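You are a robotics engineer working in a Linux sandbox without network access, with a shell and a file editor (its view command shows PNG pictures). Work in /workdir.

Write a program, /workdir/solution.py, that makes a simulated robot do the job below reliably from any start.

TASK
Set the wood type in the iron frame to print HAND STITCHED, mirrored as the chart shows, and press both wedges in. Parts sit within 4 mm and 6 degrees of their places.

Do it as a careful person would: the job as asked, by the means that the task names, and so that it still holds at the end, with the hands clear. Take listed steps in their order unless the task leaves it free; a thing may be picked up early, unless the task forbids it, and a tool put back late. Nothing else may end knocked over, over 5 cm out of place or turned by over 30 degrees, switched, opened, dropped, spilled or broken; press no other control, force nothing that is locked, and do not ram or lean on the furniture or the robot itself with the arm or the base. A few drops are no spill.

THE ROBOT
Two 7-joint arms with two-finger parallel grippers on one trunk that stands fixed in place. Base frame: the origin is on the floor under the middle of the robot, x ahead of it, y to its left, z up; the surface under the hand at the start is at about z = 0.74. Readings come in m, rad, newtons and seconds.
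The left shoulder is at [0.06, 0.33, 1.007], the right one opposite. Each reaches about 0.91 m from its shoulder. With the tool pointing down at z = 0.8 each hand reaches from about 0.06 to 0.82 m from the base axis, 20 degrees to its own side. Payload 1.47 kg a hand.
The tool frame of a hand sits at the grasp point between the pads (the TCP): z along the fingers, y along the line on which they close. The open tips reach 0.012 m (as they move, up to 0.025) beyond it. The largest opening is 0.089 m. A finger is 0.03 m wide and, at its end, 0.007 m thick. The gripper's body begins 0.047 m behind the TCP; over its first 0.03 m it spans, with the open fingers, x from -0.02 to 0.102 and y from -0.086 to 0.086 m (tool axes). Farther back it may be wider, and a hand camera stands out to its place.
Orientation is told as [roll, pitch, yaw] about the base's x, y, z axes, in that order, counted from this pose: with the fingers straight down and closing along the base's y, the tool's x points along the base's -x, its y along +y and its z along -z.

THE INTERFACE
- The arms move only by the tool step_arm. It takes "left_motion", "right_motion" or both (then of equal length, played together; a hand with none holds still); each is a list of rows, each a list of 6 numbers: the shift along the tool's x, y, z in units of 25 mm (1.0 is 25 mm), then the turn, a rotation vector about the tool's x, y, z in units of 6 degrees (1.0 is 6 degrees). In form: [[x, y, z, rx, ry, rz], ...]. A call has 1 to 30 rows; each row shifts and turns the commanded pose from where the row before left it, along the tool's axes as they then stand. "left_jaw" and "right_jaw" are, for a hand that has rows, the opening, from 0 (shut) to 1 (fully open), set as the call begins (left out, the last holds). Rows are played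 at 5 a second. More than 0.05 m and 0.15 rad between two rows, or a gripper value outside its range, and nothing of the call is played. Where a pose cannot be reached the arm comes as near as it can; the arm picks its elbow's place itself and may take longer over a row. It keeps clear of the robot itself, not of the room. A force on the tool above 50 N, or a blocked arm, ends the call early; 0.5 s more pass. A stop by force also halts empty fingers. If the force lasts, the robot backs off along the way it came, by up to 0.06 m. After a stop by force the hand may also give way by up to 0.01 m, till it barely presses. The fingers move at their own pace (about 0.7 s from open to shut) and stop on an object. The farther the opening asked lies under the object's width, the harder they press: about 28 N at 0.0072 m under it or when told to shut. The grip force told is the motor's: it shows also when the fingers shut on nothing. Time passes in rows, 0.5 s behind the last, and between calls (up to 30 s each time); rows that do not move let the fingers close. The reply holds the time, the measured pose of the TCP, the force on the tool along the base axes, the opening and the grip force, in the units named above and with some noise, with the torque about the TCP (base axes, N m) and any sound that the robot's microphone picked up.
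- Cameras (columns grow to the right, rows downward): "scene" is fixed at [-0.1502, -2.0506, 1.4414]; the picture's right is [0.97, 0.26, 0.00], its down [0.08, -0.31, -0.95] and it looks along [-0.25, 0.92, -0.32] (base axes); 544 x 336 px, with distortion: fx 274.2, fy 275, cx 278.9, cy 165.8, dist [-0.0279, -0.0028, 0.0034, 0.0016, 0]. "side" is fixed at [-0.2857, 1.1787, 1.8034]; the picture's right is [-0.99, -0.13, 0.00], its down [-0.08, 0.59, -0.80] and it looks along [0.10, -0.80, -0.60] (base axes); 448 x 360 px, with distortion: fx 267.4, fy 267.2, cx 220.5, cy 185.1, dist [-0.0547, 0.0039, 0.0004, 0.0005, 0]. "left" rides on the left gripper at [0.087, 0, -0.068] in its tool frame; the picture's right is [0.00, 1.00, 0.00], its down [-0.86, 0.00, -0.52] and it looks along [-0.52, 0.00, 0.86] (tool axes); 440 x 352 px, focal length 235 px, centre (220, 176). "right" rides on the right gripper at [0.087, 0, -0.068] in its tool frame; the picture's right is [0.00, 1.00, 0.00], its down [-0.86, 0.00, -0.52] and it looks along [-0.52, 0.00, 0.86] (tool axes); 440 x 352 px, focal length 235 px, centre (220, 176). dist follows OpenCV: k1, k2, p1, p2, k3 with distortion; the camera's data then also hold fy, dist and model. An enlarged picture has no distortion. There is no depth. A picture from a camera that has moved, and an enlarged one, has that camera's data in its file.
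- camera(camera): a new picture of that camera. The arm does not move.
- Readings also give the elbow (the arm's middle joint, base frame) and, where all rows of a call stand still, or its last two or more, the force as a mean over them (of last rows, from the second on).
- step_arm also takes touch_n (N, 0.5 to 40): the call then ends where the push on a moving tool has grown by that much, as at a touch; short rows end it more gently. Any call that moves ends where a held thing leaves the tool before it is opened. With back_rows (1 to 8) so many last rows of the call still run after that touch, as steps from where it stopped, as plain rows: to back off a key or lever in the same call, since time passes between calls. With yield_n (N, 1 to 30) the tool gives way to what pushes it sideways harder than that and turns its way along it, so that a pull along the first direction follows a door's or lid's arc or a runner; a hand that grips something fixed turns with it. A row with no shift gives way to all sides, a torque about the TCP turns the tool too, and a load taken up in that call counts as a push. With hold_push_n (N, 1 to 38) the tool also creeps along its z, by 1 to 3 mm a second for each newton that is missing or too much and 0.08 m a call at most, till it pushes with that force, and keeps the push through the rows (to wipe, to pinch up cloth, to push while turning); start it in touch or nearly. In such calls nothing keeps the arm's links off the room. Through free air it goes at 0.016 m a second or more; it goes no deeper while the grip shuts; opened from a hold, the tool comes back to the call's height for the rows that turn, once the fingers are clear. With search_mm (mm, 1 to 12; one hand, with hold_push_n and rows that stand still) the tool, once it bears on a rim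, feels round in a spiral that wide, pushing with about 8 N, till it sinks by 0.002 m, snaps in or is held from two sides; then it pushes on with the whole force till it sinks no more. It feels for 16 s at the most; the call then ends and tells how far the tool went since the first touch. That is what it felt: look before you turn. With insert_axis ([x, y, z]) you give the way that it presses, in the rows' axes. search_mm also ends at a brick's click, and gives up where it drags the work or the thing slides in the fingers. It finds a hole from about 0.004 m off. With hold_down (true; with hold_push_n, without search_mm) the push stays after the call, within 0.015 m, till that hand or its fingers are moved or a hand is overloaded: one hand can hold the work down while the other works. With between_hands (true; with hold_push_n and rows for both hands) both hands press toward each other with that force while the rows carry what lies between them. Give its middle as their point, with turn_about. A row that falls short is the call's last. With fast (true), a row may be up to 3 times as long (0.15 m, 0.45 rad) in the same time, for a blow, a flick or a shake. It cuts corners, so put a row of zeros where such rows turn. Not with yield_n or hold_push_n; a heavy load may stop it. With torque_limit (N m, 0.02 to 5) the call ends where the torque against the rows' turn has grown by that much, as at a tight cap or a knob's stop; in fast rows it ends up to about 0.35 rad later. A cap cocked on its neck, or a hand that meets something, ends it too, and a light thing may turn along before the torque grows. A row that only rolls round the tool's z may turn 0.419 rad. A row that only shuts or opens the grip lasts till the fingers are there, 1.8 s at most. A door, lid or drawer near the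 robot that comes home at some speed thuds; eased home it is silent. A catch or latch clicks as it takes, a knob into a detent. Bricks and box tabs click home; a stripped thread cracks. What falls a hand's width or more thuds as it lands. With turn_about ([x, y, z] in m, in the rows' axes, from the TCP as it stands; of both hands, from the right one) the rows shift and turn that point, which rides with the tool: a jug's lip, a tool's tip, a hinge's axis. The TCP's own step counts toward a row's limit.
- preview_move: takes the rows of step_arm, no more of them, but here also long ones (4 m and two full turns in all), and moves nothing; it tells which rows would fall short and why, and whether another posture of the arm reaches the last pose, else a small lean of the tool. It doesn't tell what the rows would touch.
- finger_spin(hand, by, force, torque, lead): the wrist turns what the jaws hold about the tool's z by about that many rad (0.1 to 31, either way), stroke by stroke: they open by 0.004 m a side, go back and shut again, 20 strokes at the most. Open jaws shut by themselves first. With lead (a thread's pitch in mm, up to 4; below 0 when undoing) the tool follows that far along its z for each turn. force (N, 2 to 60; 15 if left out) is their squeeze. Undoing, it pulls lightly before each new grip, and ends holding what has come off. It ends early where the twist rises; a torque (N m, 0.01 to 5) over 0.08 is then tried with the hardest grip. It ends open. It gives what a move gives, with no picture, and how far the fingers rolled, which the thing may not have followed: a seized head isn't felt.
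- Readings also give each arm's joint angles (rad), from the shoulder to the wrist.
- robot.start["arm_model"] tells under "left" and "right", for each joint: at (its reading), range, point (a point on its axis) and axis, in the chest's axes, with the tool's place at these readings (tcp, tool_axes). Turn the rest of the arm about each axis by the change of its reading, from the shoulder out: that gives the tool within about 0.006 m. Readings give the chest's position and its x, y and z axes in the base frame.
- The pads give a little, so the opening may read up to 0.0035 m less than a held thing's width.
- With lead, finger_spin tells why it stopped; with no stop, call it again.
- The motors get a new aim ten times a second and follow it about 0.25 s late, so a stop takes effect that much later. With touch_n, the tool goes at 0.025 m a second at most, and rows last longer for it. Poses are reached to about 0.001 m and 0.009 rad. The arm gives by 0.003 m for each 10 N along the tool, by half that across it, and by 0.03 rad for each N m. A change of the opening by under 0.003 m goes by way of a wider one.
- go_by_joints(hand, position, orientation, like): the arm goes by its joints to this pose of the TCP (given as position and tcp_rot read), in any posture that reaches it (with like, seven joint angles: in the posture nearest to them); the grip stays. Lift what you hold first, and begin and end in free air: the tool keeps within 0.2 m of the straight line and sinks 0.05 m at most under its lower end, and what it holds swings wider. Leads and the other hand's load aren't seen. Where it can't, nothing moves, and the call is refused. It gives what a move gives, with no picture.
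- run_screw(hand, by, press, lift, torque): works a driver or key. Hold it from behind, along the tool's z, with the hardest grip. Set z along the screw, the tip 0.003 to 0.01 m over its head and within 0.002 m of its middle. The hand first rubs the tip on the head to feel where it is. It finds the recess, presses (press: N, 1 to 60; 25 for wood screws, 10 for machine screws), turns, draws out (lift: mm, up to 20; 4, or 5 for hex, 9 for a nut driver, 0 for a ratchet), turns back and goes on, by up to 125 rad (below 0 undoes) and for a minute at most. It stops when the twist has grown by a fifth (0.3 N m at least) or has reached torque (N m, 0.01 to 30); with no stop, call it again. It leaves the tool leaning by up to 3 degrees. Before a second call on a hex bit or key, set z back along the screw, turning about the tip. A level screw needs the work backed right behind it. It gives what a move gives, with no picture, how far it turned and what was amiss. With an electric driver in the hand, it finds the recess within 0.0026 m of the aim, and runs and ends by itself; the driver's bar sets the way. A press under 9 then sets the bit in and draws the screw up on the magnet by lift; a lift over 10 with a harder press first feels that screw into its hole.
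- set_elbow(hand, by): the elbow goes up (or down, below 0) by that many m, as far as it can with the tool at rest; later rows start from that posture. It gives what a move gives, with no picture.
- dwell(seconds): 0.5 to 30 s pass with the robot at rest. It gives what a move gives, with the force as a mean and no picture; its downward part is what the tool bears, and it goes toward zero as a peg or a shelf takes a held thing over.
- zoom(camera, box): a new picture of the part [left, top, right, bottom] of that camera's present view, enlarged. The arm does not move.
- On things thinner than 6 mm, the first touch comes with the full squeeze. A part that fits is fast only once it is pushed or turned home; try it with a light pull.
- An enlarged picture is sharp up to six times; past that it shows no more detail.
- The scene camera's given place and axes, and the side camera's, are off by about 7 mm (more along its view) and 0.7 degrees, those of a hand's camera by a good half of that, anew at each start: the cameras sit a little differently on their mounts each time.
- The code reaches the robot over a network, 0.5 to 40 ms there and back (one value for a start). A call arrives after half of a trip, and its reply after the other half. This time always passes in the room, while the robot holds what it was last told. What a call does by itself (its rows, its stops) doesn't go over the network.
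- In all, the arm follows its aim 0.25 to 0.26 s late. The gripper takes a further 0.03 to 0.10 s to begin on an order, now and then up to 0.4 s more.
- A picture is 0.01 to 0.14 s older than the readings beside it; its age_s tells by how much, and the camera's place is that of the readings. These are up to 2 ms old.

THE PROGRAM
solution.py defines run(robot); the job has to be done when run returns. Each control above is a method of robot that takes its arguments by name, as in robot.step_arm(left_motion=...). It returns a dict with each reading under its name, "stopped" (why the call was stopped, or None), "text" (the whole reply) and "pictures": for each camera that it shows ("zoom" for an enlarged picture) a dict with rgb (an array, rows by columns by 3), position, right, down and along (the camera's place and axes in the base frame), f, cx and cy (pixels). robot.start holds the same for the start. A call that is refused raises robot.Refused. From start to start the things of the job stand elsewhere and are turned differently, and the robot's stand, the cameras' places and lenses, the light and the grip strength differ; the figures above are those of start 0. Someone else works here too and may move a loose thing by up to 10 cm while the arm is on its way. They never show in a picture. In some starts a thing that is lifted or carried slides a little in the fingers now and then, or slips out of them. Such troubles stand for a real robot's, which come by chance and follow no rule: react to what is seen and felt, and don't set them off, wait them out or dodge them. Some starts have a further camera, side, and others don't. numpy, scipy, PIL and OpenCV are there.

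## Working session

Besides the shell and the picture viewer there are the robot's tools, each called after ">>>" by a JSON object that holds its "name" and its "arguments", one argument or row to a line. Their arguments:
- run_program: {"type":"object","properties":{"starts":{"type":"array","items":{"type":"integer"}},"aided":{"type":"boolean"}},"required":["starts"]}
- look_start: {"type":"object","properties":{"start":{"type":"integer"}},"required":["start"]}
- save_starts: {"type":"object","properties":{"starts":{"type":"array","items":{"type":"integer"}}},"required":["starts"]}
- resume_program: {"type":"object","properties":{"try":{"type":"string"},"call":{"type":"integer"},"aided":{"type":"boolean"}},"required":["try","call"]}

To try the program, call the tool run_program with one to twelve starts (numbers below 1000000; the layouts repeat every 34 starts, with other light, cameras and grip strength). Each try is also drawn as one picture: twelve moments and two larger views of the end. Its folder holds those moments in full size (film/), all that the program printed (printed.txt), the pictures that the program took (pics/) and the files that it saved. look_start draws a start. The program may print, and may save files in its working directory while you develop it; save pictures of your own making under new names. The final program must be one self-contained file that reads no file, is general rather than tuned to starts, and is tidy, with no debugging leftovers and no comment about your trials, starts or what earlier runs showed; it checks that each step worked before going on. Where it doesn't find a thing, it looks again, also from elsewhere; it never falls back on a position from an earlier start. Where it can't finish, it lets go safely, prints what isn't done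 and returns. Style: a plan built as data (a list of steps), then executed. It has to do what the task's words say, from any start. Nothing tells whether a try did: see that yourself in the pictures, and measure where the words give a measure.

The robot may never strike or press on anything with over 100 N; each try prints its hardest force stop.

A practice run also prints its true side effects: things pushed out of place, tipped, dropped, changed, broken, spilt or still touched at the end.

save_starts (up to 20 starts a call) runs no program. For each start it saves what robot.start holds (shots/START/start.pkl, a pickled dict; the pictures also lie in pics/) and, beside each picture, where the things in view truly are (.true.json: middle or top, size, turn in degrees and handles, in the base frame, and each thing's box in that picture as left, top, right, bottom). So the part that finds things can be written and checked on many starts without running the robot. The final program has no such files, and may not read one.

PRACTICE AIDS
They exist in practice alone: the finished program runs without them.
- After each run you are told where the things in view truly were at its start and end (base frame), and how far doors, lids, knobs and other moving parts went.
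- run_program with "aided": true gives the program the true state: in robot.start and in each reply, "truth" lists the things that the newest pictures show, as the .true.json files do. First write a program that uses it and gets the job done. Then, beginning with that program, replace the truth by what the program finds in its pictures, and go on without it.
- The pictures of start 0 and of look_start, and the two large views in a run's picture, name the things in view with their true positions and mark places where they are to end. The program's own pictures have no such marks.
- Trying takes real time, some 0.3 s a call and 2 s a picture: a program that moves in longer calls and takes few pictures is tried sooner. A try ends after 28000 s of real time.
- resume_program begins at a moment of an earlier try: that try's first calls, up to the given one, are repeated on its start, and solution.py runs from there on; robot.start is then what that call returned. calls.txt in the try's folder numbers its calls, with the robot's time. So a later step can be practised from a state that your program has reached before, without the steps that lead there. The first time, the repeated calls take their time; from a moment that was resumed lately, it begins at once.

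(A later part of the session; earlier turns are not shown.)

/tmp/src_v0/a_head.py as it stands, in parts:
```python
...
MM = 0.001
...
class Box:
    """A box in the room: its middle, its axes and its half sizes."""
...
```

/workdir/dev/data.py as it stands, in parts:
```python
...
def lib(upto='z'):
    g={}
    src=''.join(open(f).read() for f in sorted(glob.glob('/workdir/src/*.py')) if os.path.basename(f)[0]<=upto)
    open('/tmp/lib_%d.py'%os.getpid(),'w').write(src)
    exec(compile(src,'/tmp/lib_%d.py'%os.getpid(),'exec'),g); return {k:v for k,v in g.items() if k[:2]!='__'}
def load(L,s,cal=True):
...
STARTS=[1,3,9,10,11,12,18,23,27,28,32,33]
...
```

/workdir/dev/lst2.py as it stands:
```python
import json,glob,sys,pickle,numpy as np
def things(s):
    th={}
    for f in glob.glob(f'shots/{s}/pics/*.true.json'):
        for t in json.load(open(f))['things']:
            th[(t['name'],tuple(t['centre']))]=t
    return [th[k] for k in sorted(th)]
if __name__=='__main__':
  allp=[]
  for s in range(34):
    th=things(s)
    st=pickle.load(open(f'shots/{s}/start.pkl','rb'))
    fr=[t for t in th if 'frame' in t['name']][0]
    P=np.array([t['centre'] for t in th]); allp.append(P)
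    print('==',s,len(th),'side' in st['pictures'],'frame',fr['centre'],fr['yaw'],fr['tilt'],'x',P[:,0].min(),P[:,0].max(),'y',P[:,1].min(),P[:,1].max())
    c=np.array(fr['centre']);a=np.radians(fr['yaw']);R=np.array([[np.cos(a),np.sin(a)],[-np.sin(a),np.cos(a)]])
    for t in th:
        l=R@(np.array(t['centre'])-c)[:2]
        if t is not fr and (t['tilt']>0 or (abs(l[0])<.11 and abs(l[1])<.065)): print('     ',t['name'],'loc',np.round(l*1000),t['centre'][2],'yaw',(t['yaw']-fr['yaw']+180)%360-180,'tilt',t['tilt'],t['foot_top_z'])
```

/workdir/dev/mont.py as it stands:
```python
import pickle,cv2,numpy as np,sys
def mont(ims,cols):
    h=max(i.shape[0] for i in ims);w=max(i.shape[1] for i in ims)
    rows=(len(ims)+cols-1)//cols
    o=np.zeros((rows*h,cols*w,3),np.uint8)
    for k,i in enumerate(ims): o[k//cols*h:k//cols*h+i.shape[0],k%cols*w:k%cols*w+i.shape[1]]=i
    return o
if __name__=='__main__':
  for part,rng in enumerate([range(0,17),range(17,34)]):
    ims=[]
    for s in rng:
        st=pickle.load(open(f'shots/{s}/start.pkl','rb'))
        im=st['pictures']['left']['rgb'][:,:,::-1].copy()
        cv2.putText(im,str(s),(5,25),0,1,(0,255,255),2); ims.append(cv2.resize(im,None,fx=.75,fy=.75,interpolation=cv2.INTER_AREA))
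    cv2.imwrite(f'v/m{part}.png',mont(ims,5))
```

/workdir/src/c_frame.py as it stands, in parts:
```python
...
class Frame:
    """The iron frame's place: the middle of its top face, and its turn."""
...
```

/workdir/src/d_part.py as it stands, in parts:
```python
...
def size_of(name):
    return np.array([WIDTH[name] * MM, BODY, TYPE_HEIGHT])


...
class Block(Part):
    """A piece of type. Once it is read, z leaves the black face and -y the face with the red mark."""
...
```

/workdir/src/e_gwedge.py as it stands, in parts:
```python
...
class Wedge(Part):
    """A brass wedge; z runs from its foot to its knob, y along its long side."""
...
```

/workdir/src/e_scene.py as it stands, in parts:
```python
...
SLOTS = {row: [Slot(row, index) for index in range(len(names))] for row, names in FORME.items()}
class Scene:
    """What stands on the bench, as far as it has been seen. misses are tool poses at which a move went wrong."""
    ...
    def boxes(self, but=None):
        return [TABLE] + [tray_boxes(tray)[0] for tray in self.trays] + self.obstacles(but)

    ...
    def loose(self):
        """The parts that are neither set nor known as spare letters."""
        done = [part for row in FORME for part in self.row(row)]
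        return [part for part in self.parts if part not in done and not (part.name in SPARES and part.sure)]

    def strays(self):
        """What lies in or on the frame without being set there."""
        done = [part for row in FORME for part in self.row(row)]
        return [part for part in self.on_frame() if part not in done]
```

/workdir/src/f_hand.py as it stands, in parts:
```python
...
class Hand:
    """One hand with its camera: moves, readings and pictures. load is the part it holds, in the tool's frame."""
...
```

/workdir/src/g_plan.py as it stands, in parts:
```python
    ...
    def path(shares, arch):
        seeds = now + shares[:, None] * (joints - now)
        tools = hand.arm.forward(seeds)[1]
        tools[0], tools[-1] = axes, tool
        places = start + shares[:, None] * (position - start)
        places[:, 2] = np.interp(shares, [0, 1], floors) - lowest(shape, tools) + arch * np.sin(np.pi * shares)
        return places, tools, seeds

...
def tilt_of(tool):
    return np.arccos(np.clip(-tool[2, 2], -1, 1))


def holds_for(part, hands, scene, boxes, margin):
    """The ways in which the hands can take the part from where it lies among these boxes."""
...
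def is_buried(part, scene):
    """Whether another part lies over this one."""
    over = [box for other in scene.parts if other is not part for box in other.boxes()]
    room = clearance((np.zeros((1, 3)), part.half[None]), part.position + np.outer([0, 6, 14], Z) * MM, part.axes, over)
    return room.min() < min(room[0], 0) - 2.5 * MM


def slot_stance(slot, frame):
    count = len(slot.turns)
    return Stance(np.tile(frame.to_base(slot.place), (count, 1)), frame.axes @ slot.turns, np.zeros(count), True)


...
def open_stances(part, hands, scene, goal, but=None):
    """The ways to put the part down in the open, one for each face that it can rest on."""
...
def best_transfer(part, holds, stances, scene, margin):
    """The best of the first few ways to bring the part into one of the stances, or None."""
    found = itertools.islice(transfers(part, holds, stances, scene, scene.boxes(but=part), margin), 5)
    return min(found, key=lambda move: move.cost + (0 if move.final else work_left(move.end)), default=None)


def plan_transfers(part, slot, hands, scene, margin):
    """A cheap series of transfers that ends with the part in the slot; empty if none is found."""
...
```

```bash
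cd /workdir && cat dev/data.py dev/mkscene.py dev/all.sh dev/p4.py dev/p5.py; ls data runs
```

```text
import pickle,glob,sys,os,numpy as np
sys.path.insert(0,'/workdir/dev')
from mont import mont
from lst2 import things
np.set_printoptions(precision=2,suppress=True,linewidth=170)
def lib(upto='z'):
    g={}
    src=''.join(open(f).read() for f in sorted(glob.glob('/workdir/src/*.py')) if os.path.basename(f)[0]<=upto)
    open('/tmp/lib_%d.py'%os.getpid(),'w').write(src)
    exec(compile(src,'/tmp/lib_%d.py'%os.getpid(),'exec'),g); return {k:v for k,v in g.items() if k[:2]!='__'}
def load(L,s,cal=True):
    f=f'/workdir/data/{s}.pkl'
    if not os.path.exists(f):
        d=pickle.load(open(glob.glob(f'/workdir/runs/008_start{s}/survey.pkl')[0],'rb'))
        vs=[(v['hand'],v['kind'],L['stitch'](v['pics'][0],v['pics'][1:],3 if v['kind']=='survey' else 2)) for v in d['views']]
        pickle.dump(vs,open(f,'wb'))
    mounts={'left':np.zeros(9),'right':np.zeros(9)}
    if cal and os.path.exists(f+'.cal'): mounts=pickle.load(open(f+'.cal','rb'))[0]
    out=[]
    for h,k,p in pickle.load(open(f,'rb')):
        v=L['View'](p,mounts[h],0.0889); v.kind=k; v.hand=h; out.append(v)
    return out,mounts
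STARTS=[1,3,9,10,11,12,18,23,27,28,32,33]
import cv2
def crops(views,part,r=0.035,n=6,px=240,lines=None,draw=True):
    got=[]
    for i,v in enumerate(views):
        p=v.project(part.position)
        if v.shows(p,10):
            rr=r/v.pixel_size(part.position); k=px/2/rr
            im=cv2.warpAffine(v.rgb,np.array([[k,0,px/2-k*p[0]],[0,k,px/2-k*p[1]]]),(px,px),flags=cv2.INTER_CUBIC)[:,:,::-1].copy()
            if lines:
                for e in lines[i].ends[lines[i].live]: cv2.line(im,*[tuple(((q-p)*k+px/2).astype(int).tolist()) for q in e],(255,255,0),1)
            if draw:
                pts,_=part.edges(v)
                for q in v.project(part.to_base(pts*part.half)): cv2.circle(im,tuple(np.round((q-p)*k+px/2).astype(int).tolist()),1,(0,255,0),-1)
            got.append((rr,im))
    got.sort(key=lambda g:-g[0]); g=[x[1] for x in got[:n]]
    return g+[np.zeros((px,px,3),np.uint8)]*(n-len(g))
import sys,time; sys.path.insert(0,'dev')
from data import *
L=lib('g'); globals().update(L)
for s in [int(a) for a in sys.argv[1:]] or STARTS:
    vs,mounts=load(L,s); t=time.time()
    sc=Scene(); sc.frame=Frame(*pickle.load(open(f'data/{s}.pkl.cal','rb'))[1])
    sv=[v for v in vs if v.kind=='survey']
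    sc.trays=locate_trays(Bench(sv,.758),sv); sc.chart=locate_chart(Bench(sv,.74),sc.trays)
    w=lambda p:(sc.chart is None or sc.chart.distance(p)>0)&(abs(p[:,1])<.62)
    pz=find_blocks(vs,sc,w); pw=find_wedges(vs,sc,w)
    print(s,'%.1f s'%(time.time()-t),''.join(sorted(p.name[0] for p in sc.parts)),'unsure',[(p.name,round(p.lead)) for p in sc.parts if not p.sure],len(pz),pw)
    b=lambda b:b and (b.position,b.axes,b.half)
    pickle.dump((sc.frame.values,[b(t) for t in sc.trays],b(sc.chart),[(b(p),p.name,p.lead) for p in sc.parts]),open(f'data/{s}.scene','wb'))
export OMP_NUM_THREADS=1; cd /workdir; (python $1 1 3 9 10 11 12 > /tmp/o1 2>&1 & python $1 18 23 27 28 32 33 > /tmp/o2 2>&1; wait); cat /tmp/o1 /tmp/o2
import pickle
def run(robot):
    np.set_printoptions(precision=2,suppress=True,linewidth=170)
    log=open('log.txt','w')
    def P(*a): print(*a,file=log,flush=True)
    H={n:Hand(robot,n) for n in('left','right')}
    def go(h,p,R):
        q,room=h.arm.solve(np.array(p)[None],R[None]); h.swing(np.array(p),R,q[0]); h.rest()
    go(H['right'],np.array([0.36,-0.48,1.02]),spin(Z,np.pi)@TOOL_DOWN)
    h=H['left']; P(h.arm.limits.T)
    def follow(p0,R0,ps,Rs,**o):
        ps=np.r_[[p0],ps]; Rs=np.r_[[R0],Rs]
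        rows=np.c_[np.einsum('nc,nck->nk',np.diff(ps,axis=0),Rs[:-1])/.025,Rotation.from_matrix(Rs[:-1].transpose(0,2,1)@Rs[1:]).as_rotvec()/np.radians(6)]
        rows=np.r_[rows,np.zeros((1,6))]
        for i in range(0,len(rows),30):
            s=h.play(rows[i:i+30],**o)
            if s: return s
    rng=np.random.default_rng(int(abs(robot.start['left_position'][0])*1e4))
    if MODE(robot)==0:
      for base in ([.6,.0,.9],[.5,.1,.9]):
        R=spin(Z,-np.pi/2)@TOOL_DOWN; p=np.array(base); go(h,p,R); cmd=p.copy()
        P('swing',(h.pose[0]-cmd)*1e3,turn_between(R,h.pose[1])*1e3)
        for rep in range(3):
          for d,n in [((0,0,-30),6),((0,0,-4),2),((0,0,-4),2),((.5,0,0),1),((.5,0,0),1),((-.5,0,0),1),((-.5,0,0),1),((0,.5,0),1),((0,.5,0),1),((0,-.5,0),1),((0,-.5,0),1),((0,0,0),1),((0,0,0),5),((0,0,-4),2),((0,0,42),2)]:
            new=cmd+np.array(d)*MM; follow(cmd,R,np.linspace(cmd,new,n+1)[1:],np.array([R]*n)); cmd=new
            P(d,(h.pose[0]-cmd)*1e3,turn_between(R,h.pose[1])*1e3)
    else:
      go(h,np.array([.5,.2,.95]),spin(Z,np.pi)@TOOL_DOWN)
      for i in range(30):
        while True:
            p=np.array([rng.uniform(.35,.68),rng.uniform(-.15,.5),.93]); R=spin(Z,rng.uniform(-3.14,3.14))@spin(Y,np.radians(rng.choice([0,0,30,-30,-60,-60])))@TOOL_DOWN
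            q,room=h.arm.solve(p[None],R[None])
            if room[0]>.15: break
        q0=h.reading('joint angles'); p0,R0=h.pose
        fine=h.arm.forward(np.linspace(q0,q[0],60))[1]
        n=int(max(np.linalg.norm(p-p0)/.04,angle_between(fine[:-1],fine[1:]).max()*59/.13))+1
        Rs=h.arm.forward(np.linspace(q0,q[0],n+1))[1][1:]; Rs[-1]=R; t=h.reply['time']
        try: s=follow(p0,R0,np.linspace(p0,p,n+1)[1:],Rs)
        except robot.Refused as e: s='refused '+str(e)
        q1=h.reading('joint angles')
        P(i,n,'%.1f s'%(h.reply['time']-t),'tilt %.0f'%np.degrees(np.arccos(-R[2,2])),'err %.1f %.0f'%(np.linalg.norm(h.pose[0]-p)*1e3,angle_between(R,h.pose[1])*1e3),'q',q[0],'dq',q1-q[0],s,[l for l in h.reply['text'].split('\n') if not l.startswith(('left_','right_','chest','time','left joints'))])
        if np.abs(q1-q[0]).max()>.3:
            t=h.reply['time']; h.swing(p,R,q[0]); P('   swing %.1f'%(h.reply['time']-t),h.reading('joint angles')-q[0])
def MODE(robot): return int(abs(robot.start['left_position'][0]-0.4433)>.001)
import pickle
def run(robot):
    np.set_printoptions(precision=2,suppress=True,linewidth=200)
    log=open('log.txt','w')
    def P(*a): print(*a,file=log,flush=True)
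    H={n:Hand(robot,n) for n in('left','right')}
    def go(h,p,R):
        q,room=h.arm.solve(np.array(p)[None],R[None]); h.swing(np.array(p),R,q[0]); h.rest()
    go(H['right'],np.array([0.36,-0.48,1.02]),spin(Z,np.pi)@TOOL_DOWN)
    h=H['left']
    R=spin(Z,-np.pi/2)@TOOL_DOWN; cmd=np.array([.605,.03,.88]); go(h,cmd,R); p0=cmd.copy()
    cmd=cmd-.065*Z; h.play([[0,0,.65,0,0,0]]*4+[[0]*6]); p0=cmd.copy()
    out=[]
    for d in [(0,0,0)]+[(.3,0,0)]*8+[(0,0,0)]+[(-.3,0,0)]*8+[(0,.3,0)]*6+[(0,-.3,0)]*6+[(0,0,-1)]*8+[(0,0,8),(0,0,-4),(0,0,-4)]:
        d=np.array(d)*MM; h.play([np.r_[d@R/.025,0,0,0],np.zeros(6),np.zeros(6)]); cmd=cmd+d
        pic=robot.zoom(camera='left',box=[110,60,330,236])['pictures']['zoom']
        out.append(dict(cmd=cmd,pose=h.pose,pic=pic,q=h.reading('joint angles')))
    pickle.dump(out,open('out.pkl','wb'))
data:
1.blocks
1.blocks2
1.pkl
1.pkl.cal
1.scene
10.blocks
10.blocks2
10.pkl
10.pkl.cal
10.scene
11.blocks
11.blocks2
11.pkl
11.pkl.cal
11.scene
12.blocks
12.blocks2
12.pkl
12.pkl.cal
12.scene
18.blocks
18.blocks2
18.pkl
18.pkl.cal
18.scene
23.blocks
23.blocks2
23.pkl
23.pkl.cal
23.scene
27.blocks
27.blocks2
27.pkl
27.pkl.cal
27.scene
28.blocks
28.blocks2
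28.pkl
28.pkl.cal
28.scene
3.blocks
3.blocks2
3.pkl
3.pkl.cal
3.scene
32.blocks
32.blocks2
32.pkl
32.pkl.cal
32.scene
33.blocks
33.blocks2
33.pkl
33.pkl.cal
33.scene
9.blocks
9.blocks2
9.pkl
9.pkl.cal
9.scene
glyphs.pkl

runs:
002_start1
004_start0
005_start0
006_start0
007_start26
007_start60
007_start94
008_start1
008_start10
008_start11
008_start12
008_start18
008_start23
008_start27
008_start28
008_start3
008_start32
008_start33
008_start9
009_start7
010_start7
011_start7
012_start0
012_start7
013_start7
```

View /workdir/start0/pics/000_left.png

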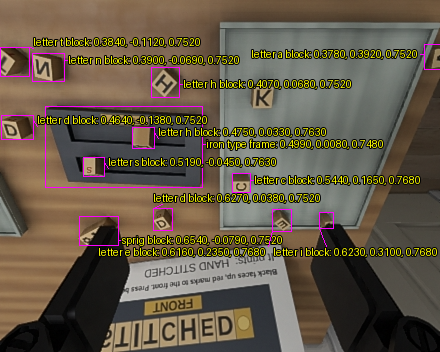

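```bash
cd /workdir && cat > dev/t_plan.py <<'EOF'
import sys,time; sys.path.insert(0,'dev')
from data import *
L=lib('g'); globals().update(L)
def scene_of(s):
    fv,tr,ch,ps=pickle.load(open(f'data/{s}.scene','rb'))
    sc=Scene(); sc.frame=Frame(*fv); sc.trays=[Box(*t) for t in tr]; sc.chart=ch and Box(*ch)
    for b,n,lead in ps:
        p=Wedge(*b[:2]) if n=='wedge' else Block(*b)
        p.name=n; p.lead=lead; sc.parts.append(p)
    return sc
class R: pass
def desc(p,sc):
    up=np.abs(p.axes[2]).argmax()
    return '%s up=%s%s tilt %.0f at %s'%(p.name,'+-'[int(p.axes[2,up]<0)],'xyz'[up],np.degrees(np.arccos(min(1,abs(p.axes[2,up])))),np.round(p.position*1e3))
def mv(m):
    t=m.end.axes@m.hold.grip.turn
    return '%s c%.1f w%.0f tiltB%.0f'%(m.hold.hand.name[0],m.cost,m.hold.grip.width*1e3,np.degrees(tilt_of(t)))
if __name__=='__main__':
  for s in [int(a) for a in sys.argv[1:]] or STARTS:
    sc=scene_of(s); r=R(); r.start=pickle.load(open(f'shots/{s}/start.pkl','rb'))
    hands=[Hand(r,n) for n in('left','right')]
    t0=time.time(); n=0
    print('== start',s,'frame',sc.frame.values,'strays',[desc(p,sc) for p in sc.strays()])
    def aside(p):
        holds=holds_for(p,hands,sc,sc.boxes(but=p),1.2*MM) or holds_for(p,hands,sc,sc.boxes(but=p),-1.5*MM)
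        m=best_transfer(p,holds,open_stances(p,hands,sc,sc.frame.position,but=p),sc,1.2*MM)
        print('   aside',desc(p,sc),len(holds),m and mv(m))
        if m: p.position,p.axes=m.end.position,m.end.axes
    for p in sorted(sc.strays(),key=lambda p:-p.position[2]): aside(p); n+=1
    slots=[x for row in SLOTS for x in SLOTS[row][:-1]]+[SLOTS[row][-1] for row in SLOTS]
    for slot in slots:
        t=time.time()
        c=[p for p in sc.loose() if p.name==slot.name]
        plans=[(plan_transfers(p,slot,hands,sc,1.2*MM),p) for p in c]
        plans=[(sum(m.cost for m in pl),pl,p) for pl,p in plans if pl]
        if not plans:
            print('  NO PLAN',slot,[(desc(p,sc),is_buried(p,sc),len(holds_for(p,hands,sc,sc.boxes(but=p),1.2*MM))) for p in c],'%.1fs'%(time.time()-t))
            if not c: c=[Block([0,0,0],np.eye(3),size_of(slot.name)/2)]; c[0].name=slot.name; sc.parts+=c
            g=slot_stance(slot,sc.frame); c[0].position,c[0].axes=g.positions[0],g.axes[0]
            continue
        _,pl,p=min(plans,key=lambda x:x[0]); n+=len(pl)
        if len(pl)>1 or pl[0].cost>8 or is_buried(p,sc): print('  ',desc(p,sc),'buried'*is_buried(p,sc),'|',' ; '.join(mv(m) for m in pl),'%.1fs'%(time.time()-t))
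        p.position,p.axes=pl[-1].end.position,pl[-1].end.axes
    print('  transfers',n,'cpu %.0f'%(time.time()-t0))
EOF
OMP_NUM_THREADS=1 timeout 500 python dev/t_plan.py 1 3 2>&1 | tail -50
```

```text
== start 1 frame [0.66 0.03 4.71] strays ['sprig up=+z tilt 24 at [586.  16. 763.]']
   aside sprig up=+z tilt 24 at [586.  16. 763.] 72 l c7.4 w24 tiltB15
Traceback (most recent call last):
  File "/workdir/dev/t_plan.py", line 42, in <module>
    if len(pl)>1 or pl[0].cost>8 or is_buried(p,sc): print('  ',desc(p,sc),'buried'*is_buried(p,sc),'|',' ; '.join(mv(m) for m in pl),'%.1fs'%(time.time()-t))
                                                                           ~~~~~~~~^~~~~~~~~~~~~~~~
TypeError: can't multiply sequence by non-int of type 'numpy.bool'
```

```bash
cd /workdir && sed -i "s/'buried'\*is_buried(p,sc)/'buried'*int(is_buried(p,sc))/" dev/t_plan.py && time sh dev/all.sh dev/t_plan.py 2>&1 | tail -150
```

```text
== start 1 frame [0.66 0.03 4.71] strays ['sprig up=+z tilt 24 at [586.  16. 763.]']
   aside sprig up=+z tilt 24 at [586.  16. 763.] 72 l c7.4 w24 tiltB15
   A up=+z tilt 0 at [696. 350. 768.]  | l c8.8 w24 tiltB15 0.6s
   N up=+z tilt 0 at [774. -22. 752.]  | l c7.8 w24 tiltB30 ; l c4.9 w24 tiltB0 0.8s
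   D up=+z tilt 0 at [812. 250. 753.]  | l c5.9 w24 tiltB15 ; l c4.5 w24 tiltB0 1.5s
   T up=+y tilt 0 at [577.  68. 752.]  | l c8.8 w18 tiltB60 ; r c4.7 w24 tiltB0 2.3s
  NO PLAN C (place 5 from the right in the front row) [] 0.0s
   D up=+z tilt 0 at [737.  83. 752.]  | l c5.0 w19 tiltB15 ; l c4.5 w24 tiltB0 1.0s
   wedge up=+z tilt 0 at [ 475. -334.  758.]  | r c3.9 w16 tiltB0 ; l c5.8 w24 tiltB0 3.9s
   wedge up=+z tilt 0 at [ 649. -251.  774.]  | r c4.3 w16 tiltB0 ; l c5.8 w24 tiltB0 1.9s
  transfers 21 cpu 19
== start 3 frame [ 0.54 -0.1   0.23] strays ['I up=+z tilt 0 at [515. -59. 769.]', 'wedge up=+y tilt 17 at [ 570. -128.  763.]']
   aside I up=+z tilt 0 at [515. -59. 769.] 108 l c4.2 w12 tiltB0
   aside wedge up=+y tilt 17 at [ 570. -128.  763.] 44 r c9.3 w16 tiltB15
   N up=+z tilt 0 at [ 716. -383.  752.]  | r c4.7 w24 tiltB0 ; r c4.6 w24 tiltB0 0.9s
   sprig up=-y tilt 0 at [ 428. -191.  752.]  | l c12.0 w58 tiltB60 ; r c3.9 w24 tiltB0 1.3s
   T up=+x tilt 0 at [426. -41. 749.]  | r c9.6 w24 tiltB30 ; r c4.6 w24 tiltB0 1.3s
   H up=+z tilt 0 at [706.  76. 752.]  | l c9.7 w24 tiltB0 0.4s
   D up=+z tilt 0 at [712. 321. 752.]  | l c4.5 w19 tiltB15 ; l c4.5 w24 tiltB0 0.7s
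  transfers 21 cpu 12
== start 9 frame [0.6  0.02 4.67] strays ['H up=+z tilt 37 at [577.  62. 764.]', 'C up=-x tilt 36 at [576. -25. 761.]']
   aside H up=+z tilt 37 at [577.  62. 764.] 40 l c6.6 w21 tiltB15
   aside C up=-x tilt 36 at [576. -25. 761.] 40 l c8.4 w24 tiltB45
   S up=+x tilt 0 at [ 636. -123.  749.]  | r c4.5 w23 tiltB0 ; r c9.7 w24 tiltB60 ; r c3.9 w17 tiltB0 1.6s
   wedge up=-x tilt 0 at [ 593. -118.  749.]  | r c4.5 w24 tiltB0 ; l c12.5 w24 tiltB30 ; l c5.8 w24 tiltB0 2.5s
  transfers 21 cpu 16
== start 10 frame [0.64 0.06 4.72] strays ['D up=-x tilt 42 at [622.  44. 762.]', 'T up=+z tilt 24 at [668.  36. 765.]', 'I up=+z tilt 0 at [621. 156. 769.]']
   aside I up=+z tilt 0 at [621. 156. 769.] 72 l c4.9 w12 tiltB0
   aside T up=+z tilt 24 at [668.  36. 765.] 66 r c6.3 w18 tiltB15
   aside D up=-x tilt 42 at [622.  44. 762.] 32 l c8.4 w24 tiltB45
   A up=-x tilt 0 at [460. 448. 751.]  | l c9.5 w24 tiltB45 ; l c4.6 w24 tiltB0 0.9s
   N up=+z tilt 0 at [ 805. -147.  769.]  | r c8.2 w24 tiltB15 0.1s
   sprig up=+z tilt 0 at [741.  -6. 752.]  | l c8.1 w24 tiltB15 0.5s
   H up=+z tilt 0 at [483. 354. 753.]  | l c5.3 w21 tiltB0 ; l c4.5 w24 tiltB0 1.2s
  transfers 20 cpu 13
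== start 11 frame [0.61 0.03 4.71] strays ['N up=+z tilt 32 at [628.  27. 765.]', 'D up=+z tilt 0 at [580.  -0. 769.]', 'H up=+z tilt 0 at [623. -41. 769.]', 'C up=+z tilt 0 at [652.  81. 769.]']
   aside D up=+z tilt 0 at [580.  -0. 769.] 84 r c4.8 w19 tiltB0
   aside H up=+z tilt 0 at [623. -41. 769.] 88 l c5.6 w21 tiltB0
   aside C up=+z tilt 0 at [652.  81. 769.] 66 l c5.2 w18 tiltB0
   aside N up=+z tilt 32 at [628.  27. 765.] 27 l c7.4 w20 tiltB30
   A up=+z tilt 0 at [764. 365. 752.]  | l c6.8 w24 tiltB0 ; l c4.5 w24 tiltB0 1.1s
   I up=-x tilt 0 at [526.  89. 746.]  | l c11.7 w24 tiltB30 ; r c5.6 w24 tiltB0 1.6s
  NO PLAN E (place 7 from the right in the front row) [] 0.0s
   wedge up=+z tilt 0 at [ 507. -256.  773.]  | r c4.5 w16 tiltB0 ; l c5.8 w24 tiltB0 4.4s
  transfers 21 cpu 14
== start 12 frame [ 0.59 -0.01  4.83] strays ['E up=+z tilt 0 at [562.   4. 759.]', 'N up=+z tilt 33 at [604.  49. 764.]']
   aside N up=+z tilt 33 at [604.  49. 764.] 40 r c6.0 w20 tiltB15
   aside E up=+z tilt 0 at [562.   4. 759.] 98 r c5.9 w16 tiltB0
   I up=+z tilt 0 at [651. 119. 752.]  | l c5.8 w24 tiltB0 ; l c5.6 w24 tiltB0 1.4s
   wedge up=-x tilt 0 at [ 595. -449.  748.]  | r c6.4 w24 tiltB0 ; l c13.1 w24 tiltB30 ; l c5.8 w24 tiltB0 3.4s
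  transfers 20 cpu 13
== start 18 frame [0.58 0.02 4.82] strays ['H up=+z tilt 0 at [620.  96. 769.]', 'C up=+z tilt 0 at [528.  87. 769.]', 'I up=+z tilt 17 at [556.  40. 764.]', 'I up=+z tilt 18 at [555.  45. 764.]', 'wedge up=+z tilt 6 at [610.  -0. 770.]']
   aside wedge up=+z tilt 6 at [610.  -0. 770.] 72 l c5.8 w16 tiltB0
   aside C up=+z tilt 0 at [528.  87. 769.] 100 l c4.8 w18 tiltB0
   aside H up=+z tilt 0 at [620.  96. 769.] 72 l c5.5 w21 tiltB0
   aside I up=+z tilt 18 at [555.  45. 764.] 50 l c11.5 w24 tiltB0
   aside I up=+z tilt 17 at [556.  40. 764.] 90 l c6.5 w12 tiltB15
  NO PLAN S (place 1 from the right in the front row) [] 0.0s
   T up=+x tilt 0 at [ 627. -116.  749.]  | r c5.1 w23 tiltB0 ; l c9.7 w24 tiltB30 ; r c4.6 w24 tiltB0 1.3s
   H up=+z tilt 0 at [373. 318. 752.]  | l c4.1 w21 tiltB0 ; r c4.5 w24 tiltB0 0.7s
   E up=+z tilt 0 at [620. 160. 752.]  | l c10.5 w24 tiltB15 0.8s
  transfers 22 cpu 14
== start 23 frame [ 0.67 -0.01  4.98] strays ['D up=+x tilt 37 at [637.  16. 762.]']
   aside D up=+x tilt 37 at [637.  16. 762.] 34 r c6.7 w24 tiltB30
   H up=+z tilt 0 at [713. 308. 768.]  | l c5.1 w21 tiltB0 ; r c4.5 w21 tiltB0 3.4s
   A up=+z tilt 0 at [741. 218. 768.]  | l c9.0 w24 tiltB15 0.4s
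   N up=+z tilt 0 at [ 681. -336.  769.]  | r c8.1 w24 tiltB15 0.4s
   D up=+z tilt 0 at [ 570. -125.  752.]  | r c8.3 w24 tiltB15 1.1s
   sprig up=-y tilt 0 at [774. -45. 752.]  | r c7.6 w58 tiltB15 ; r c12.4 w58 tiltB60 ; l c4.1 w24 tiltB0 1.8s
   T up=+z tilt 0 at [ 811. -136.  752.]  | r c5.9 w18 tiltB30 ; r c4.7 w24 tiltB0 0.7s
   H up=-z tilt 0 at [658. 116. 753.]  | l c5.0 w21 tiltB0 ; l c8.8 w21 tiltB30 ; l c8.5 w21 tiltB30 ; l c4.6 w24 tiltB0 2.3s
  transfers 23 cpu 17
== start 27 frame [ 0.7  -0.09  4.62] strays ['H up=+z tilt 38 at [629. -58. 758.]']
   aside H up=+z tilt 38 at [629. -58. 758.] 72 r c6.2 w21 tiltB15
   A up=+z tilt 0 at [708. 268. 768.]  | l c4.4 w20 tiltB0 ; r c4.5 w24 tiltB0 1.2s
   N up=+z tilt 0 at [ 614. -483.  752.]  | r c3.8 w20 tiltB0 ; r c4.8 w24 tiltB0 0.9s
   sprig up=-z tilt 0 at [ 586. -126.  752.]  | r c9.1 w24 tiltB45 ; r c8.5 w24 tiltB45 ; r c7.7 w24 tiltB15 2.1s
   I up=+z tilt 0 at [726. 221. 768.]  | l c4.5 w24 tiltB0 ; r c5.6 w24 tiltB0 1.2s
   C up=+z tilt 0 at [426. 187. 751.]  | r c10.3 w24 tiltB15 0.9s
   E up=+y tilt 0 at [778. -67. 752.]  | r c5.7 w16 tiltB15 ; l c8.6 w16 tiltB60 ; r c5.0 w24 tiltB0 1.9s
   D up=+z tilt 0 at [742.  48. 752.]  | l c9.1 w24 tiltB15 0.3s
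  NO PLAN wedge (place 6 from the right in the back row) [('wedge up=+z tilt 0 at [ 440. -213.  757.]', np.False_, 66), ('wedge up=+z tilt 0 at [ 561. -431.  773.]', np.False_, 56)] 23.6s
  transfers 22 cpu 38
== start 28 frame [0.58 0.01 4.67] strays ['D up=+z tilt 25 at [559.  51. 765.]']
   aside D up=+z tilt 25 at [559.  51. 765.] 56 l c6.1 w19 tiltB15
   A up=+z tilt 0 at [525. 160. 752.]  | r c12.2 w24 tiltB15 1.1s
   N up=-y tilt 0 at [672. -53. 753.]  | r c4.7 w20 tiltB0 ; l c8.5 w20 tiltB45 ; r c4.6 w24 tiltB0 1.4s
   C up=+z tilt 0 at [766. 218. 752.]  | l c8.0 w24 tiltB15 0.2s
   H up=+z tilt 0 at [467. 444. 752.]  | l c4.6 w21 tiltB0 ; l c4.5 w24 tiltB0 1.0s
   wedge up=+z tilt 0 at [ 736. -111.  758.]  | r c7.0 w24 tiltB15 ; r c5.8 w24 tiltB0 0.9s
  transfers 20 cpu 10
== start 32 frame [0.67 0.06 4.66] strays ['A up=+z tilt 0 at [720. 130. 769.]', 'D up=+z tilt 25 at [696.  20. 765.]', 'S up=+z tilt 34 at [699.  62. 764.]', 'I up=-x tilt 33 at [656. 101. 758.]']
   aside A up=+z tilt 0 at [720. 130. 769.] 40 l c4.3 w20 tiltB0
   aside D up=+z tilt 25 at [696.  20. 765.] 26 r c7.0 w19 tiltB30
   aside S up=+z tilt 34 at [699.  62. 764.] 56 l c7.5 w24 tiltB30
   aside I up=-x tilt 33 at [656. 101. 758.] 30 l c10.0 w24 tiltB60
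   N up=+z tilt 0 at [ 475. -291.  752.]  | r c8.2 w24 tiltB15 0.5s
   sprig up=+z tilt 0 at [ 695. -268.  768.]  | r c4.0 w24 tiltB0 ; l c3.9 w24 tiltB0 1.2s
   T up=+y tilt 0 at [644. -70. 752.]  | r c9.2 w18 tiltB60 ; l c4.7 w24 tiltB0 1.3s
   H up=+z tilt 0 at [821. 367. 752.]  | l c6.0 w21 tiltB30 ; l c4.5 w24 tiltB0 0.7s
   D up=+z tilt 0 at [783. 109. 752.]  | l c9.7 w24 tiltB15 0.3s
  transfers 22 cpu 13
== start 33 frame [0.53 0.07 2.14] strays ['E up=+y tilt 32 at [530.  20. 763.]', 'sprig up=+z tilt 0 at [538. 136. 769.]', 'S up=+z tilt 0 at [525.  64. 769.]', 'T up=-y tilt 0 at [574.  34. 759.]']
   aside S up=+z tilt 0 at [525.  64. 769.] 102 l c5.2 w17 tiltB0
   aside sprig up=+z tilt 0 at [538. 136. 769.] 82 l c5.6 w24 tiltB0
   aside E up=+y tilt 32 at [530.  20. 763.] 40 l c8.0 w16 tiltB30
   aside T up=-y tilt 0 at [574.  34. 759.] 84 r c12.0 w18 tiltB30
   C up=+z tilt 0 at [771.  56. 751.]  | l c10.0 w24 tiltB15 0.4s
   wedge up=+z tilt 0 at [ 566. -337.  757.]  | r c8.6 w24 tiltB0 0.6s
  transfers 19 cpu 9
real	1m41.102s
user	3m4.128s
sys	0m1.188s
```

```bash
cd /workdir && cat dev/lst2.py && python - <<'EOF'
import sys; sys.path.insert(0,'dev')
from lst2 import things
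for s in range(34):
    t=things(s)
    if s==0: print(type(t), list(t.items())[:3] if isinstance(t,dict) else t[:3])
EOF
```

```text
import json,glob,sys,pickle,numpy as np
def things(s):
    th={}
    for f in glob.glob(f'shots/{s}/pics/*.true.json'):
        for t in json.load(open(f))['things']:
            th[(t['name'],tuple(t['centre']))]=t
    return [th[k] for k in sorted(th)]
if __name__=='__main__':
  allp=[]
  for s in range(34):
    th=things(s)
    st=pickle.load(open(f'shots/{s}/start.pkl','rb'))
    fr=[t for t in th if 'frame' in t['name']][0]
    P=np.array([t['centre'] for t in th]); allp.append(P)
    print('==',s,len(th),'side' in st['pictures'],'frame',fr['centre'],fr['yaw'],fr['tilt'],'x',P[:,0].min(),P[:,0].max(),'y',P[:,1].min(),P[:,1].max())
    c=np.array(fr['centre']);a=np.radians(fr['yaw']);R=np.array([[np.cos(a),np.sin(a)],[-np.sin(a),np.cos(a)]])
    for t in th:
        l=R@(np.array(t['centre'])-c)[:2]
        if t is not fr and (t['tilt']>0 or (abs(l[0])<.11 and abs(l[1])<.065)): print('     ',t['name'],'loc',np.round(l*1000),t['centre'][2],'yaw',(t['yaw']-fr['yaw']+180)%360-180,'tilt',t['tilt'],t['foot_top_z'])
<class 'list'> [{'name': 'brass wedge', 'centre': [0.366, -0.392, 0.773], 'size': [0.016, 0.024, 0.034], 'yaw': 13.0, 'tilt': 0, 'foot_top_z': [0.756, 0.79]}, {'name': 'brass wedge', 'centre': [0.632, -0.303, 0.773], 'size': [0.016, 0.024, 0.034], 'yaw': 57.0, 'tilt': 0, 'foot_top_z': [0.756, 0.79]}, {'name': 'iron type frame', 'centre': [0.499, 0.008, 0.748], 'size': [0.2, 0.11, 0.017], 'yaw': -93.0, 'tilt': 0, 'foot_top_z': [0.74, 0.757], 'box': [45, 106, 202, 187]}]
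```

```bash
cd /workdir && python - <<'EOF'
import sys; sys.path.insert(0,'dev')
from lst2 import things
import numpy as np
for s in range(34):
    fr=[t for t in things(s) if 'frame' in t['name']][0]
    c=np.array(fr['centre'][:2]);a=np.radians(fr['yaw']);R=np.array([[np.cos(a),-np.sin(a)],[np.sin(a),np.cos(a)]])
    d=lambda l:min(np.linalg.norm(c+R@l-[.06,y]) for y in(.33,-.33))
    print(s,c,fr['yaw'],'max slot dist %.3f'%max(d([x,y]) for x in np.linspace(-.07,.07,15) for y in(-.024,.024)),'wedges %.3f %.3f'%(d([-.07,.024]),d([-.07,-.024])))
EOF
```

```text
0 [0.499 0.008] -93.0 max slot dist 0.566 wedges 0.531 0.488
1 [0.655 0.03 ] -90.0 max slot dist 0.701 wedges 0.660 0.616
2 [0.543 0.146] -104.0 max slot dist 0.553 wedges 0.537 0.489
3 [ 0.539 -0.104] 13.0 max slot dist 0.603 wedges 0.468 0.456
4 [0.574 0.007] -98.0 max slot dist 0.629 wedges 0.605 0.559
5 [0.52  0.088] -93.0 max slot dist 0.573 wedges 0.518 0.472
6 [0.546 0.064] -87.0 max slot dist 0.608 wedges 0.542 0.499
7 [0.605 0.03 ] -90.0 max slot dist 0.658 wedges 0.614 0.570
8 [ 0.556 -0.065] -89.0 max slot dist 0.613 wedges 0.612 0.572
9 [0.599 0.021] -92.0 max slot dist 0.652 wedges 0.614 0.570
10 [0.643 0.062] -89.0 max slot dist 0.691 wedges 0.637 0.592
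11 [0.605 0.03 ] -90.0 max slot dist 0.658 wedges 0.614 0.570
12 [ 0.587 -0.013] -83.0 max slot dist 0.641 wedges 0.606 0.567
13 [0.605 0.08 ] -90.0 max slot dist 0.653 wedges 0.597 0.551
14 [0.542 0.049] 92.0 max slot dist 0.605 wedges 0.554 0.595
15 [0.502 0.111] -90.0 max slot dist 0.548 wedges 0.489 0.444
16 [0.505 0.08 ] -90.0 max slot dist 0.568 wedges 0.502 0.458
17 [ 0.676 -0.032] -88.0 max slot dist 0.719 wedges 0.701 0.658
18 [0.584 0.024] -84.0 max slot dist 0.641 wedges 0.589 0.548
19 [ 0.605 -0.07 ] -90.0 max slot dist 0.658 wedges 0.658 0.617
20 [0.592 0.059] -97.0 max slot dist 0.638 wedges 0.600 0.554
21 [0.545 0.061] 17.0 max slot dist 0.621 wedges 0.490 0.528
22 [0.644 0.138] -89.0 max slot dist 0.663 wedges 0.619 0.572
23 [ 0.671 -0.006] -74.0 max slot dist 0.715 wedges 0.668 0.632
24 [0.668 0.008] -93.0 max slot dist 0.711 wedges 0.684 0.639
25 [0.519 0.011] 176.0 max slot dist 0.613 wedges 0.613 0.609
26 [0.533 0.049] 140.0 max slot dist 0.623 wedges 0.601 0.623
27 [ 0.699 -0.089] -95.0 max slot dist 0.737 wedges 0.737 0.696
28 [0.581 0.012] -92.0 max slot dist 0.636 wedges 0.601 0.557
29 [0.613 0.014] 48.0 max slot dist 0.678 wedges 0.577 0.592
30 [0.656 0.133] -88.0 max slot dist 0.677 wedges 0.630 0.584
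31 [0.589 0.002] -92.0 max slot dist 0.643 wedges 0.613 0.569
32 [0.674 0.057] -93.0 max slot dist 0.714 wedges 0.673 0.627
33 [0.528 0.066] 123.0 max slot dist 0.611 wedges 0.584 0.611
```

```bash
cd /workdir && cat dev/p2.py dev/p3.py dev/t_cal.py; sed -n 1,200p dev/p1.py
```

```text
import pickle
def run(robot):
    np.set_printoptions(precision=2,suppress=True,linewidth=170)
    log=open('log.txt','w')
    def P(*a): print(*a,file=log,flush=True)
    P(list(robot.start.keys()))
    st=pickle.load(open('/workdir/shots/7/start.pkl','rb'))
    for k in ('arm_model','pictures'):
        if not robot.start.get(k): robot.start[k]=st[k]
    h=Hand(robot,'left'); h.mount[:]=np.array([-3.92,-0.85,-4.19,-5.34,-7.68,2.44,-0.24,-0.73,0.77])*MM
    R=spin(Z,-np.pi/2)@TOOL_DOWN; c=np.array([0.629,0.100,0.781])
    def extra(): return [l for l in h.reply['text'].split('\n') if not l.startswith(('left','right','chest','time'))]
    def wz():
        return [(t['centre'],t['foot_top_z']) for t in robot.camera(camera='left').get('truth',[]) if 'wedge' in t['name']]
    def pull():
        p=c+Z*(.025-.008)
        h.glide(p+.03*Z,R,opening=.024); h.glide(p,R,pace=.01); h.rest(4,.008); P('grip',h.opening,h.reading('gripper_force'),h.reading('wrist_force'))
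        z0=h.pose[0][2]
        for i in range(5):
            h.play([[0,0,-.04,0,0,0],[0]*6,[0]*6]); P('  pull %.1f'%((h.pose[0][2]-z0)*1e3),h.reading('mean force'),extra())
        P(wz())
        h.glide(h.pose[0]-.004*Z,R,pace=.001,touch_n=2); h.rest(3,.024); h.glide(p+.03*Z,R); P(wz())
    def press(F):
        top=c+Z*finger_reach(0)
        h.glide(top+.03*Z,R,opening=0); h.glide(top+.005*Z,R)
        for i in range(40):
            h.play([[0,0,.02,0,0,0],[0]*6,[0]*6]); f=h.reading('mean force'); P('  press %.1f'%((h.pose[0][2]-top[2])*1e3),f,extra())
            if f[2]>F: break
        h.glide(top+.03*Z,R); P(wz())
    P(wz()); pull(); press(30); pull()
import pickle
def run(robot):
    np.set_printoptions(precision=2,suppress=True,linewidth=170)
    log=open('log.txt','w')
    def P(*a): print(*a,file=log,flush=True)
    st=pickle.load(open('/workdir/shots/7/start.pkl','rb'))
    for k in ('arm_model','pictures'):
        if not robot.start.get(k) or k=='pictures': robot.start[k]=st[k]
    h=Hand(robot,'left'); h.mount[:]=np.array([-3.92,-0.85,-4.19,-5.34,-7.68,2.44,-0.24,-0.73,0.77])*MM
    h.rest(); p0,R=h.pose; n=0
    def extra(): return [l for l in h.reply['text'].split('\n') if not l.startswith(('left_','right_','chest','time','left joints'))]
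    def tr(): return [(t['centre'],t['tilt'],t['yaw'],t['foot_top_z']) for t in robot.camera(camera='left').get('truth',[]) if 'letter d' in t['name'] and abs(t['centre'][0]-.629)<.01]
    for dx,mode in ((1.5,'s'),(-2.5,'s'),(1,'s'),(-2,'s'),(1.5,'o'),(-2.5,'o')):
        p=p0+X*dx*MM; h.glide(p,R); t0=h.reply['time']
        s=h.glide(p-.02*Z,R,pace=.002,touch_n=2); P(dx,mode,'down',(h.pose[0]-p0)*1e3,h.reading('ft_torque'))
        if mode=='s':
            s=h.rest(2,hold_push_n=5,search_mm=3); P('  search',(h.pose[0]-p0)*1e3,h.reading('wrist_force'),h.reply['time']-t0,s,extra(),[k for k in h.reply if k not in robot.start])
        else:
            for d in (-1,2,-3,4,-5):
                h.play([[0,d*MM/.025/3,0,0,0,0]]*3+[[0]*6],hold_push_n=2); P('  wiggle',(h.pose[0]-p0)*1e3,h.reading('wrist_force'),h.reply['time']-t0,extra())
                if h.pose[0][2]<p0[2]-.011: break
        P('  ',tr()); h.glide(h.pose[0]*[1,1,0]+p0[2]*Z,R)
        v=h.close_view(h.pose[0]-.026*Z,.06); n+=1; cv2.imwrite(f'{n}.png',v.rgb[:,:,::-1])
    h.glide(p0-X*.5*MM,R); h.glide(h.pose[0]-.02*Z,R,pace=.002,touch_n=2); P((h.pose[0]-p0)*1e3)
    for i in range(3): h.rest(4,hold_push_n=5+5*i); P((h.pose[0]-p0)*1e3,extra(),tr())
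import sys,time; sys.path.insert(0,'dev')
from data import *
L=lib(); globals().update(L)
ims=[]
for s in STARTS:
    vs,mounts=load(L,s,False); t=time.time()
    sv=[v for v in vs if v.kind=='survey']
    B=Bench(sv,0.757); fr=locate_frame(B); t1=time.time()
    T=[t for t in things(s) if 'frame' in t['name']][0]
    use=[v for v in vs if v.shows(v.project(fr.position))or v.kind=='frame']
    f2,share=fit_frame(fr,use,np.array([12,12,8,5,3,2,1.2,1.2])*MM,list(mounts.values()))
    print(s,'%.1f %.1f'%(t1-t,time.time()-t1),(fr.position-T['centre'])[:2]*1e3,(f2.position-T['centre'])[:2]*1e3,'%.2f %.2f'%(np.degrees(wrap(f2.values[2]-np.radians(T['yaw']))),share),mounts['left']*1e3,mounts['right']*1e3)
    pickle.dump((mounts,f2.values),open(f'data/{s}.pkl.cal','wb'))
    for v in vs: v.refresh()
    B=Bench(sv,0.759)
    ims.append((np.stack([B.iron+B.pale*.7,B.pale+B.brass+B.wood*.3,B.brass+B.wood*.5],-1).clip(0,1)*255).astype(np.uint8)[::-1,::-1])
cv2.imwrite('v/a.png',mont(ims,3))
import pickle
def run(robot):
    np.set_printoptions(precision=2,suppress=True,linewidth=170)
    log=open('log.txt','w')
    def P(*a): print(*a,file=log,flush=True)
    H={n:Hand(robot,n) for n in('left','right')}
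    truth={}
    def note(r):
        for t in r.get('truth',[]): truth[(t['name'],tuple(np.round(t['centre'],2)))]=t
    note(robot.start)
    def ik(h,p,R):
        for sw in (0,-.5,.5):
            q,room=h.arm.solve(np.array(p)[None],R[None],sw)
            if room[0]>0.1: return q[0]
    def go(h,p,R):
        q=ik(h,p,R)
        if q is None: P('no ik',h.name,p); return False
        h.swing(np.array(p),R,q); h.rest(); return True
    def look_pose(target,dist,az,el):
        R=spin(Z,az)@spin(Y,CAMERA_LEAN-el)@TOOL_DOWN
        return np.array(target)-R@CAMERA_AXES[:,2]*dist-R@CAMERA_AT,R
    park=lambda h: go(h,np.array([0.36,h.arm.side*0.48,1.02]),spin(Z,np.pi)@TOOL_DOWN)
    fr=[t for t in truth.values() if 'frame' in t['name']][0]; F=Frame(*fr['centre'][:2],np.radians(fr['yaw']))
    park(H['right']); views=[]
    for h in H.values():
        sg=h.arm.side
        go(h,*look_pose([.55,sg*.3,1.1],0,np.pi,0)); note(robot.camera(camera=h.name))
        for az,el,d in [(1.2,.5,.2),(2.2,.2,.22),(3.14,.6,.24),(4.5,.55,.18)]:
            if go(h,*look_pose(F.position,d,sg*az,el)): views.append(h.wide_view(2)); note(robot.camera(camera=h.name))
        if sg>0: park(h)
    F,share=fit_frame(F,views,np.array([12,12,8,5,3,2,1.2,1.2])*MM,[h.mount for h in H.values()])
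    P(F.values,share,[h.mount*1e3 for h in H.values()])
    cur=H['right']; n=[0]; used=[]
    def snap(h,pt,span,name):
        v=h.close_view(pt,span); n[0]+=1
        pickle.dump(dict(rgb=v.rgb,f=v.f,centre=v.centre,position=v.position,axes=v.axes,tool=h.pose,opening=h.opening,frame=F.values),open(f'{n[0]:02d}_{name}.pkl','wb'))
        cv2.imwrite(f'{n[0]:02d}_{name}.png',v.rgb[:,:,::-1])
    W=dict(H=21,A=20,N=20,D=19,sprig=58,wedge=16,S=17,T=18,I=12,C=18,E=16)
    for row in ROWS:
      edge=CHANNEL_HALF[0]
      for nm in FORME[row]:
        key={'sprig':'sprig block','wedge':'brass wedge'}.get(nm,f'letter {nm.lower()} block')
        t=[t for t in truth.values() if t['name']==key and all(np.linalg.norm(np.array(t['centre'])-u)>.01 for u in used)][0]
        c=np.array(t['centre']); used.append(c); Ro=spin(Z,np.radians(t['yaw'])); w=W[nm]*MM; ht=t['size'][2]
        c[2]=t['foot_top_z'][0]+ht/2
        h=H['left'] if c[1]>0 else H['right']
        if h is not cur: park(cur); cur=h
        goal=F.to_base([edge-w/2,ROW_Y[row],-CHANNEL_DEPTH+ht/2])
        tipz=(12.5*MM-ht/2)
        off=np.array([min(0,w/2-16*MM),0,tipz+finger_reach(.024)])
        for a in (0,np.pi):
            G=spin(Z,a)@TOOL_DOWN
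            if all(ik(h,p+R@off+dz*Z,R@G) is not None for p,R in((c,Ro),(goal,F.axes)) for dz in(0,.09)): break
        else: P('no grasp',nm); return
        p,R=c+Ro@off,Ro@G
        go(h,p+.09*Z,R); h.glide(p+.03*Z,R,opening=.034); s=h.glide(p,R,pace=.006,touch_n=6)
        P(nm,h.name,'a',a,'at pick',s,(h.pose[0]-p)*1e3); h.rest(3,0.0); P('  grip',h.opening,h.reading('gripper_force'),h.reading('wrist_force'))
        h.glide(p+.09*Z,R); snap(h,h.pose[0]-Ro@off,.06,nm+'_held')
        p,R=goal+F.axes@off,F.axes@G; gap=0 if nm=='wedge' else 3*MM; p=p-F.axes[:,0]*gap
        go(h,p+.09*Z,R); h.glide(p+.018*Z,R); P('  hover',F.axes.T@(h.pose[0]-p)*1e3,turn_between(R,h.pose[1])*1e3)
        h.glide(p+.018*Z,R); P('  hover',F.axes.T@(h.pose[0]-p)*1e3,turn_between(R,h.pose[1])*1e3,h.opening)
        snap(h,goal,.09,nm+'_hover')
        s=h.glide(p-2*MM*Z,R,pace=.002,touch_n=3); P('  down',s,F.axes.T@(h.pose[0]-p)*1e3,F.axes.T@h.reading('wrist_force'))
        h.rest(2); P('  rest',F.axes.T@(h.pose[0]-p)*1e3,F.axes.T@h.reading('wrist_force'))
        if nm!='wedge':
            s=h.glide(h.pose[0]+.7*MM*Z+F.axes[:,0]*0,R); 
            s=h.glide(h.pose[0]+F.axes[:,0]*7*MM,R,pace=.001,touch_n=3); P('  slide',s,F.axes.T@(h.pose[0]-p)*1e3-[3,0,0],F.axes.T@h.reading('wrist_force'))
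            h.rest(2); P('  rest',F.axes.T@(h.pose[0]-p)*1e3-[3,0,0],F.axes.T@h.reading('wrist_force'))
        else: P(h.reply['text'])
        h.rest(3,.031); P('  open',h.opening,F.axes.T@(h.pose[0]-p)*1e3,F.axes.T@h.reading('wrist_force')); h.glide(p+.05*Z,R); snap(h,goal,.09,nm+'_after')
        if nm=='wedge':
            top=goal+Z*(ht/2+finger_reach(0))
            h.glide(top+.04*Z,R,opening=0); h.glide(top+.012*Z,R); s=h.glide(top-.002*Z,R,pace=.001,touch_n=2); P('  knob',s,F.axes.T@(h.pose[0]-top)*1e3)
            for f in (3,6,10,15,20,25,30,36):
                s=h.rest(5,hold_push_n=f); P('  push',f,s,F.axes.T@(h.pose[0]-top)*1e3,h.reading('wrist_force'),[l for l in h.reply['text'].split('\n') if 'ound' in l or 'click' in l])
            P(h.reply['text'])
            h.glide(top+.05*Z,R,opening=FULL_OPENING); snap(h,goal,.09,'pressed')
        h.glide(p+.09*Z,R)
        edge-=w
    h.rest(1,FULL_OPENING)
    for az,el in((np.pi,.9),(np.pi,0.),(4.4,.9)):
        if go(h,*look_pose(F.position,.2,h.arm.side*az,el)): 
            v=h.wide_view(3); n[0]+=1; cv2.imwrite(f'{n[0]:02d}_end.png',v.rgb[:,:,::-1])
    park(h)
ROWS=['back','front']
```

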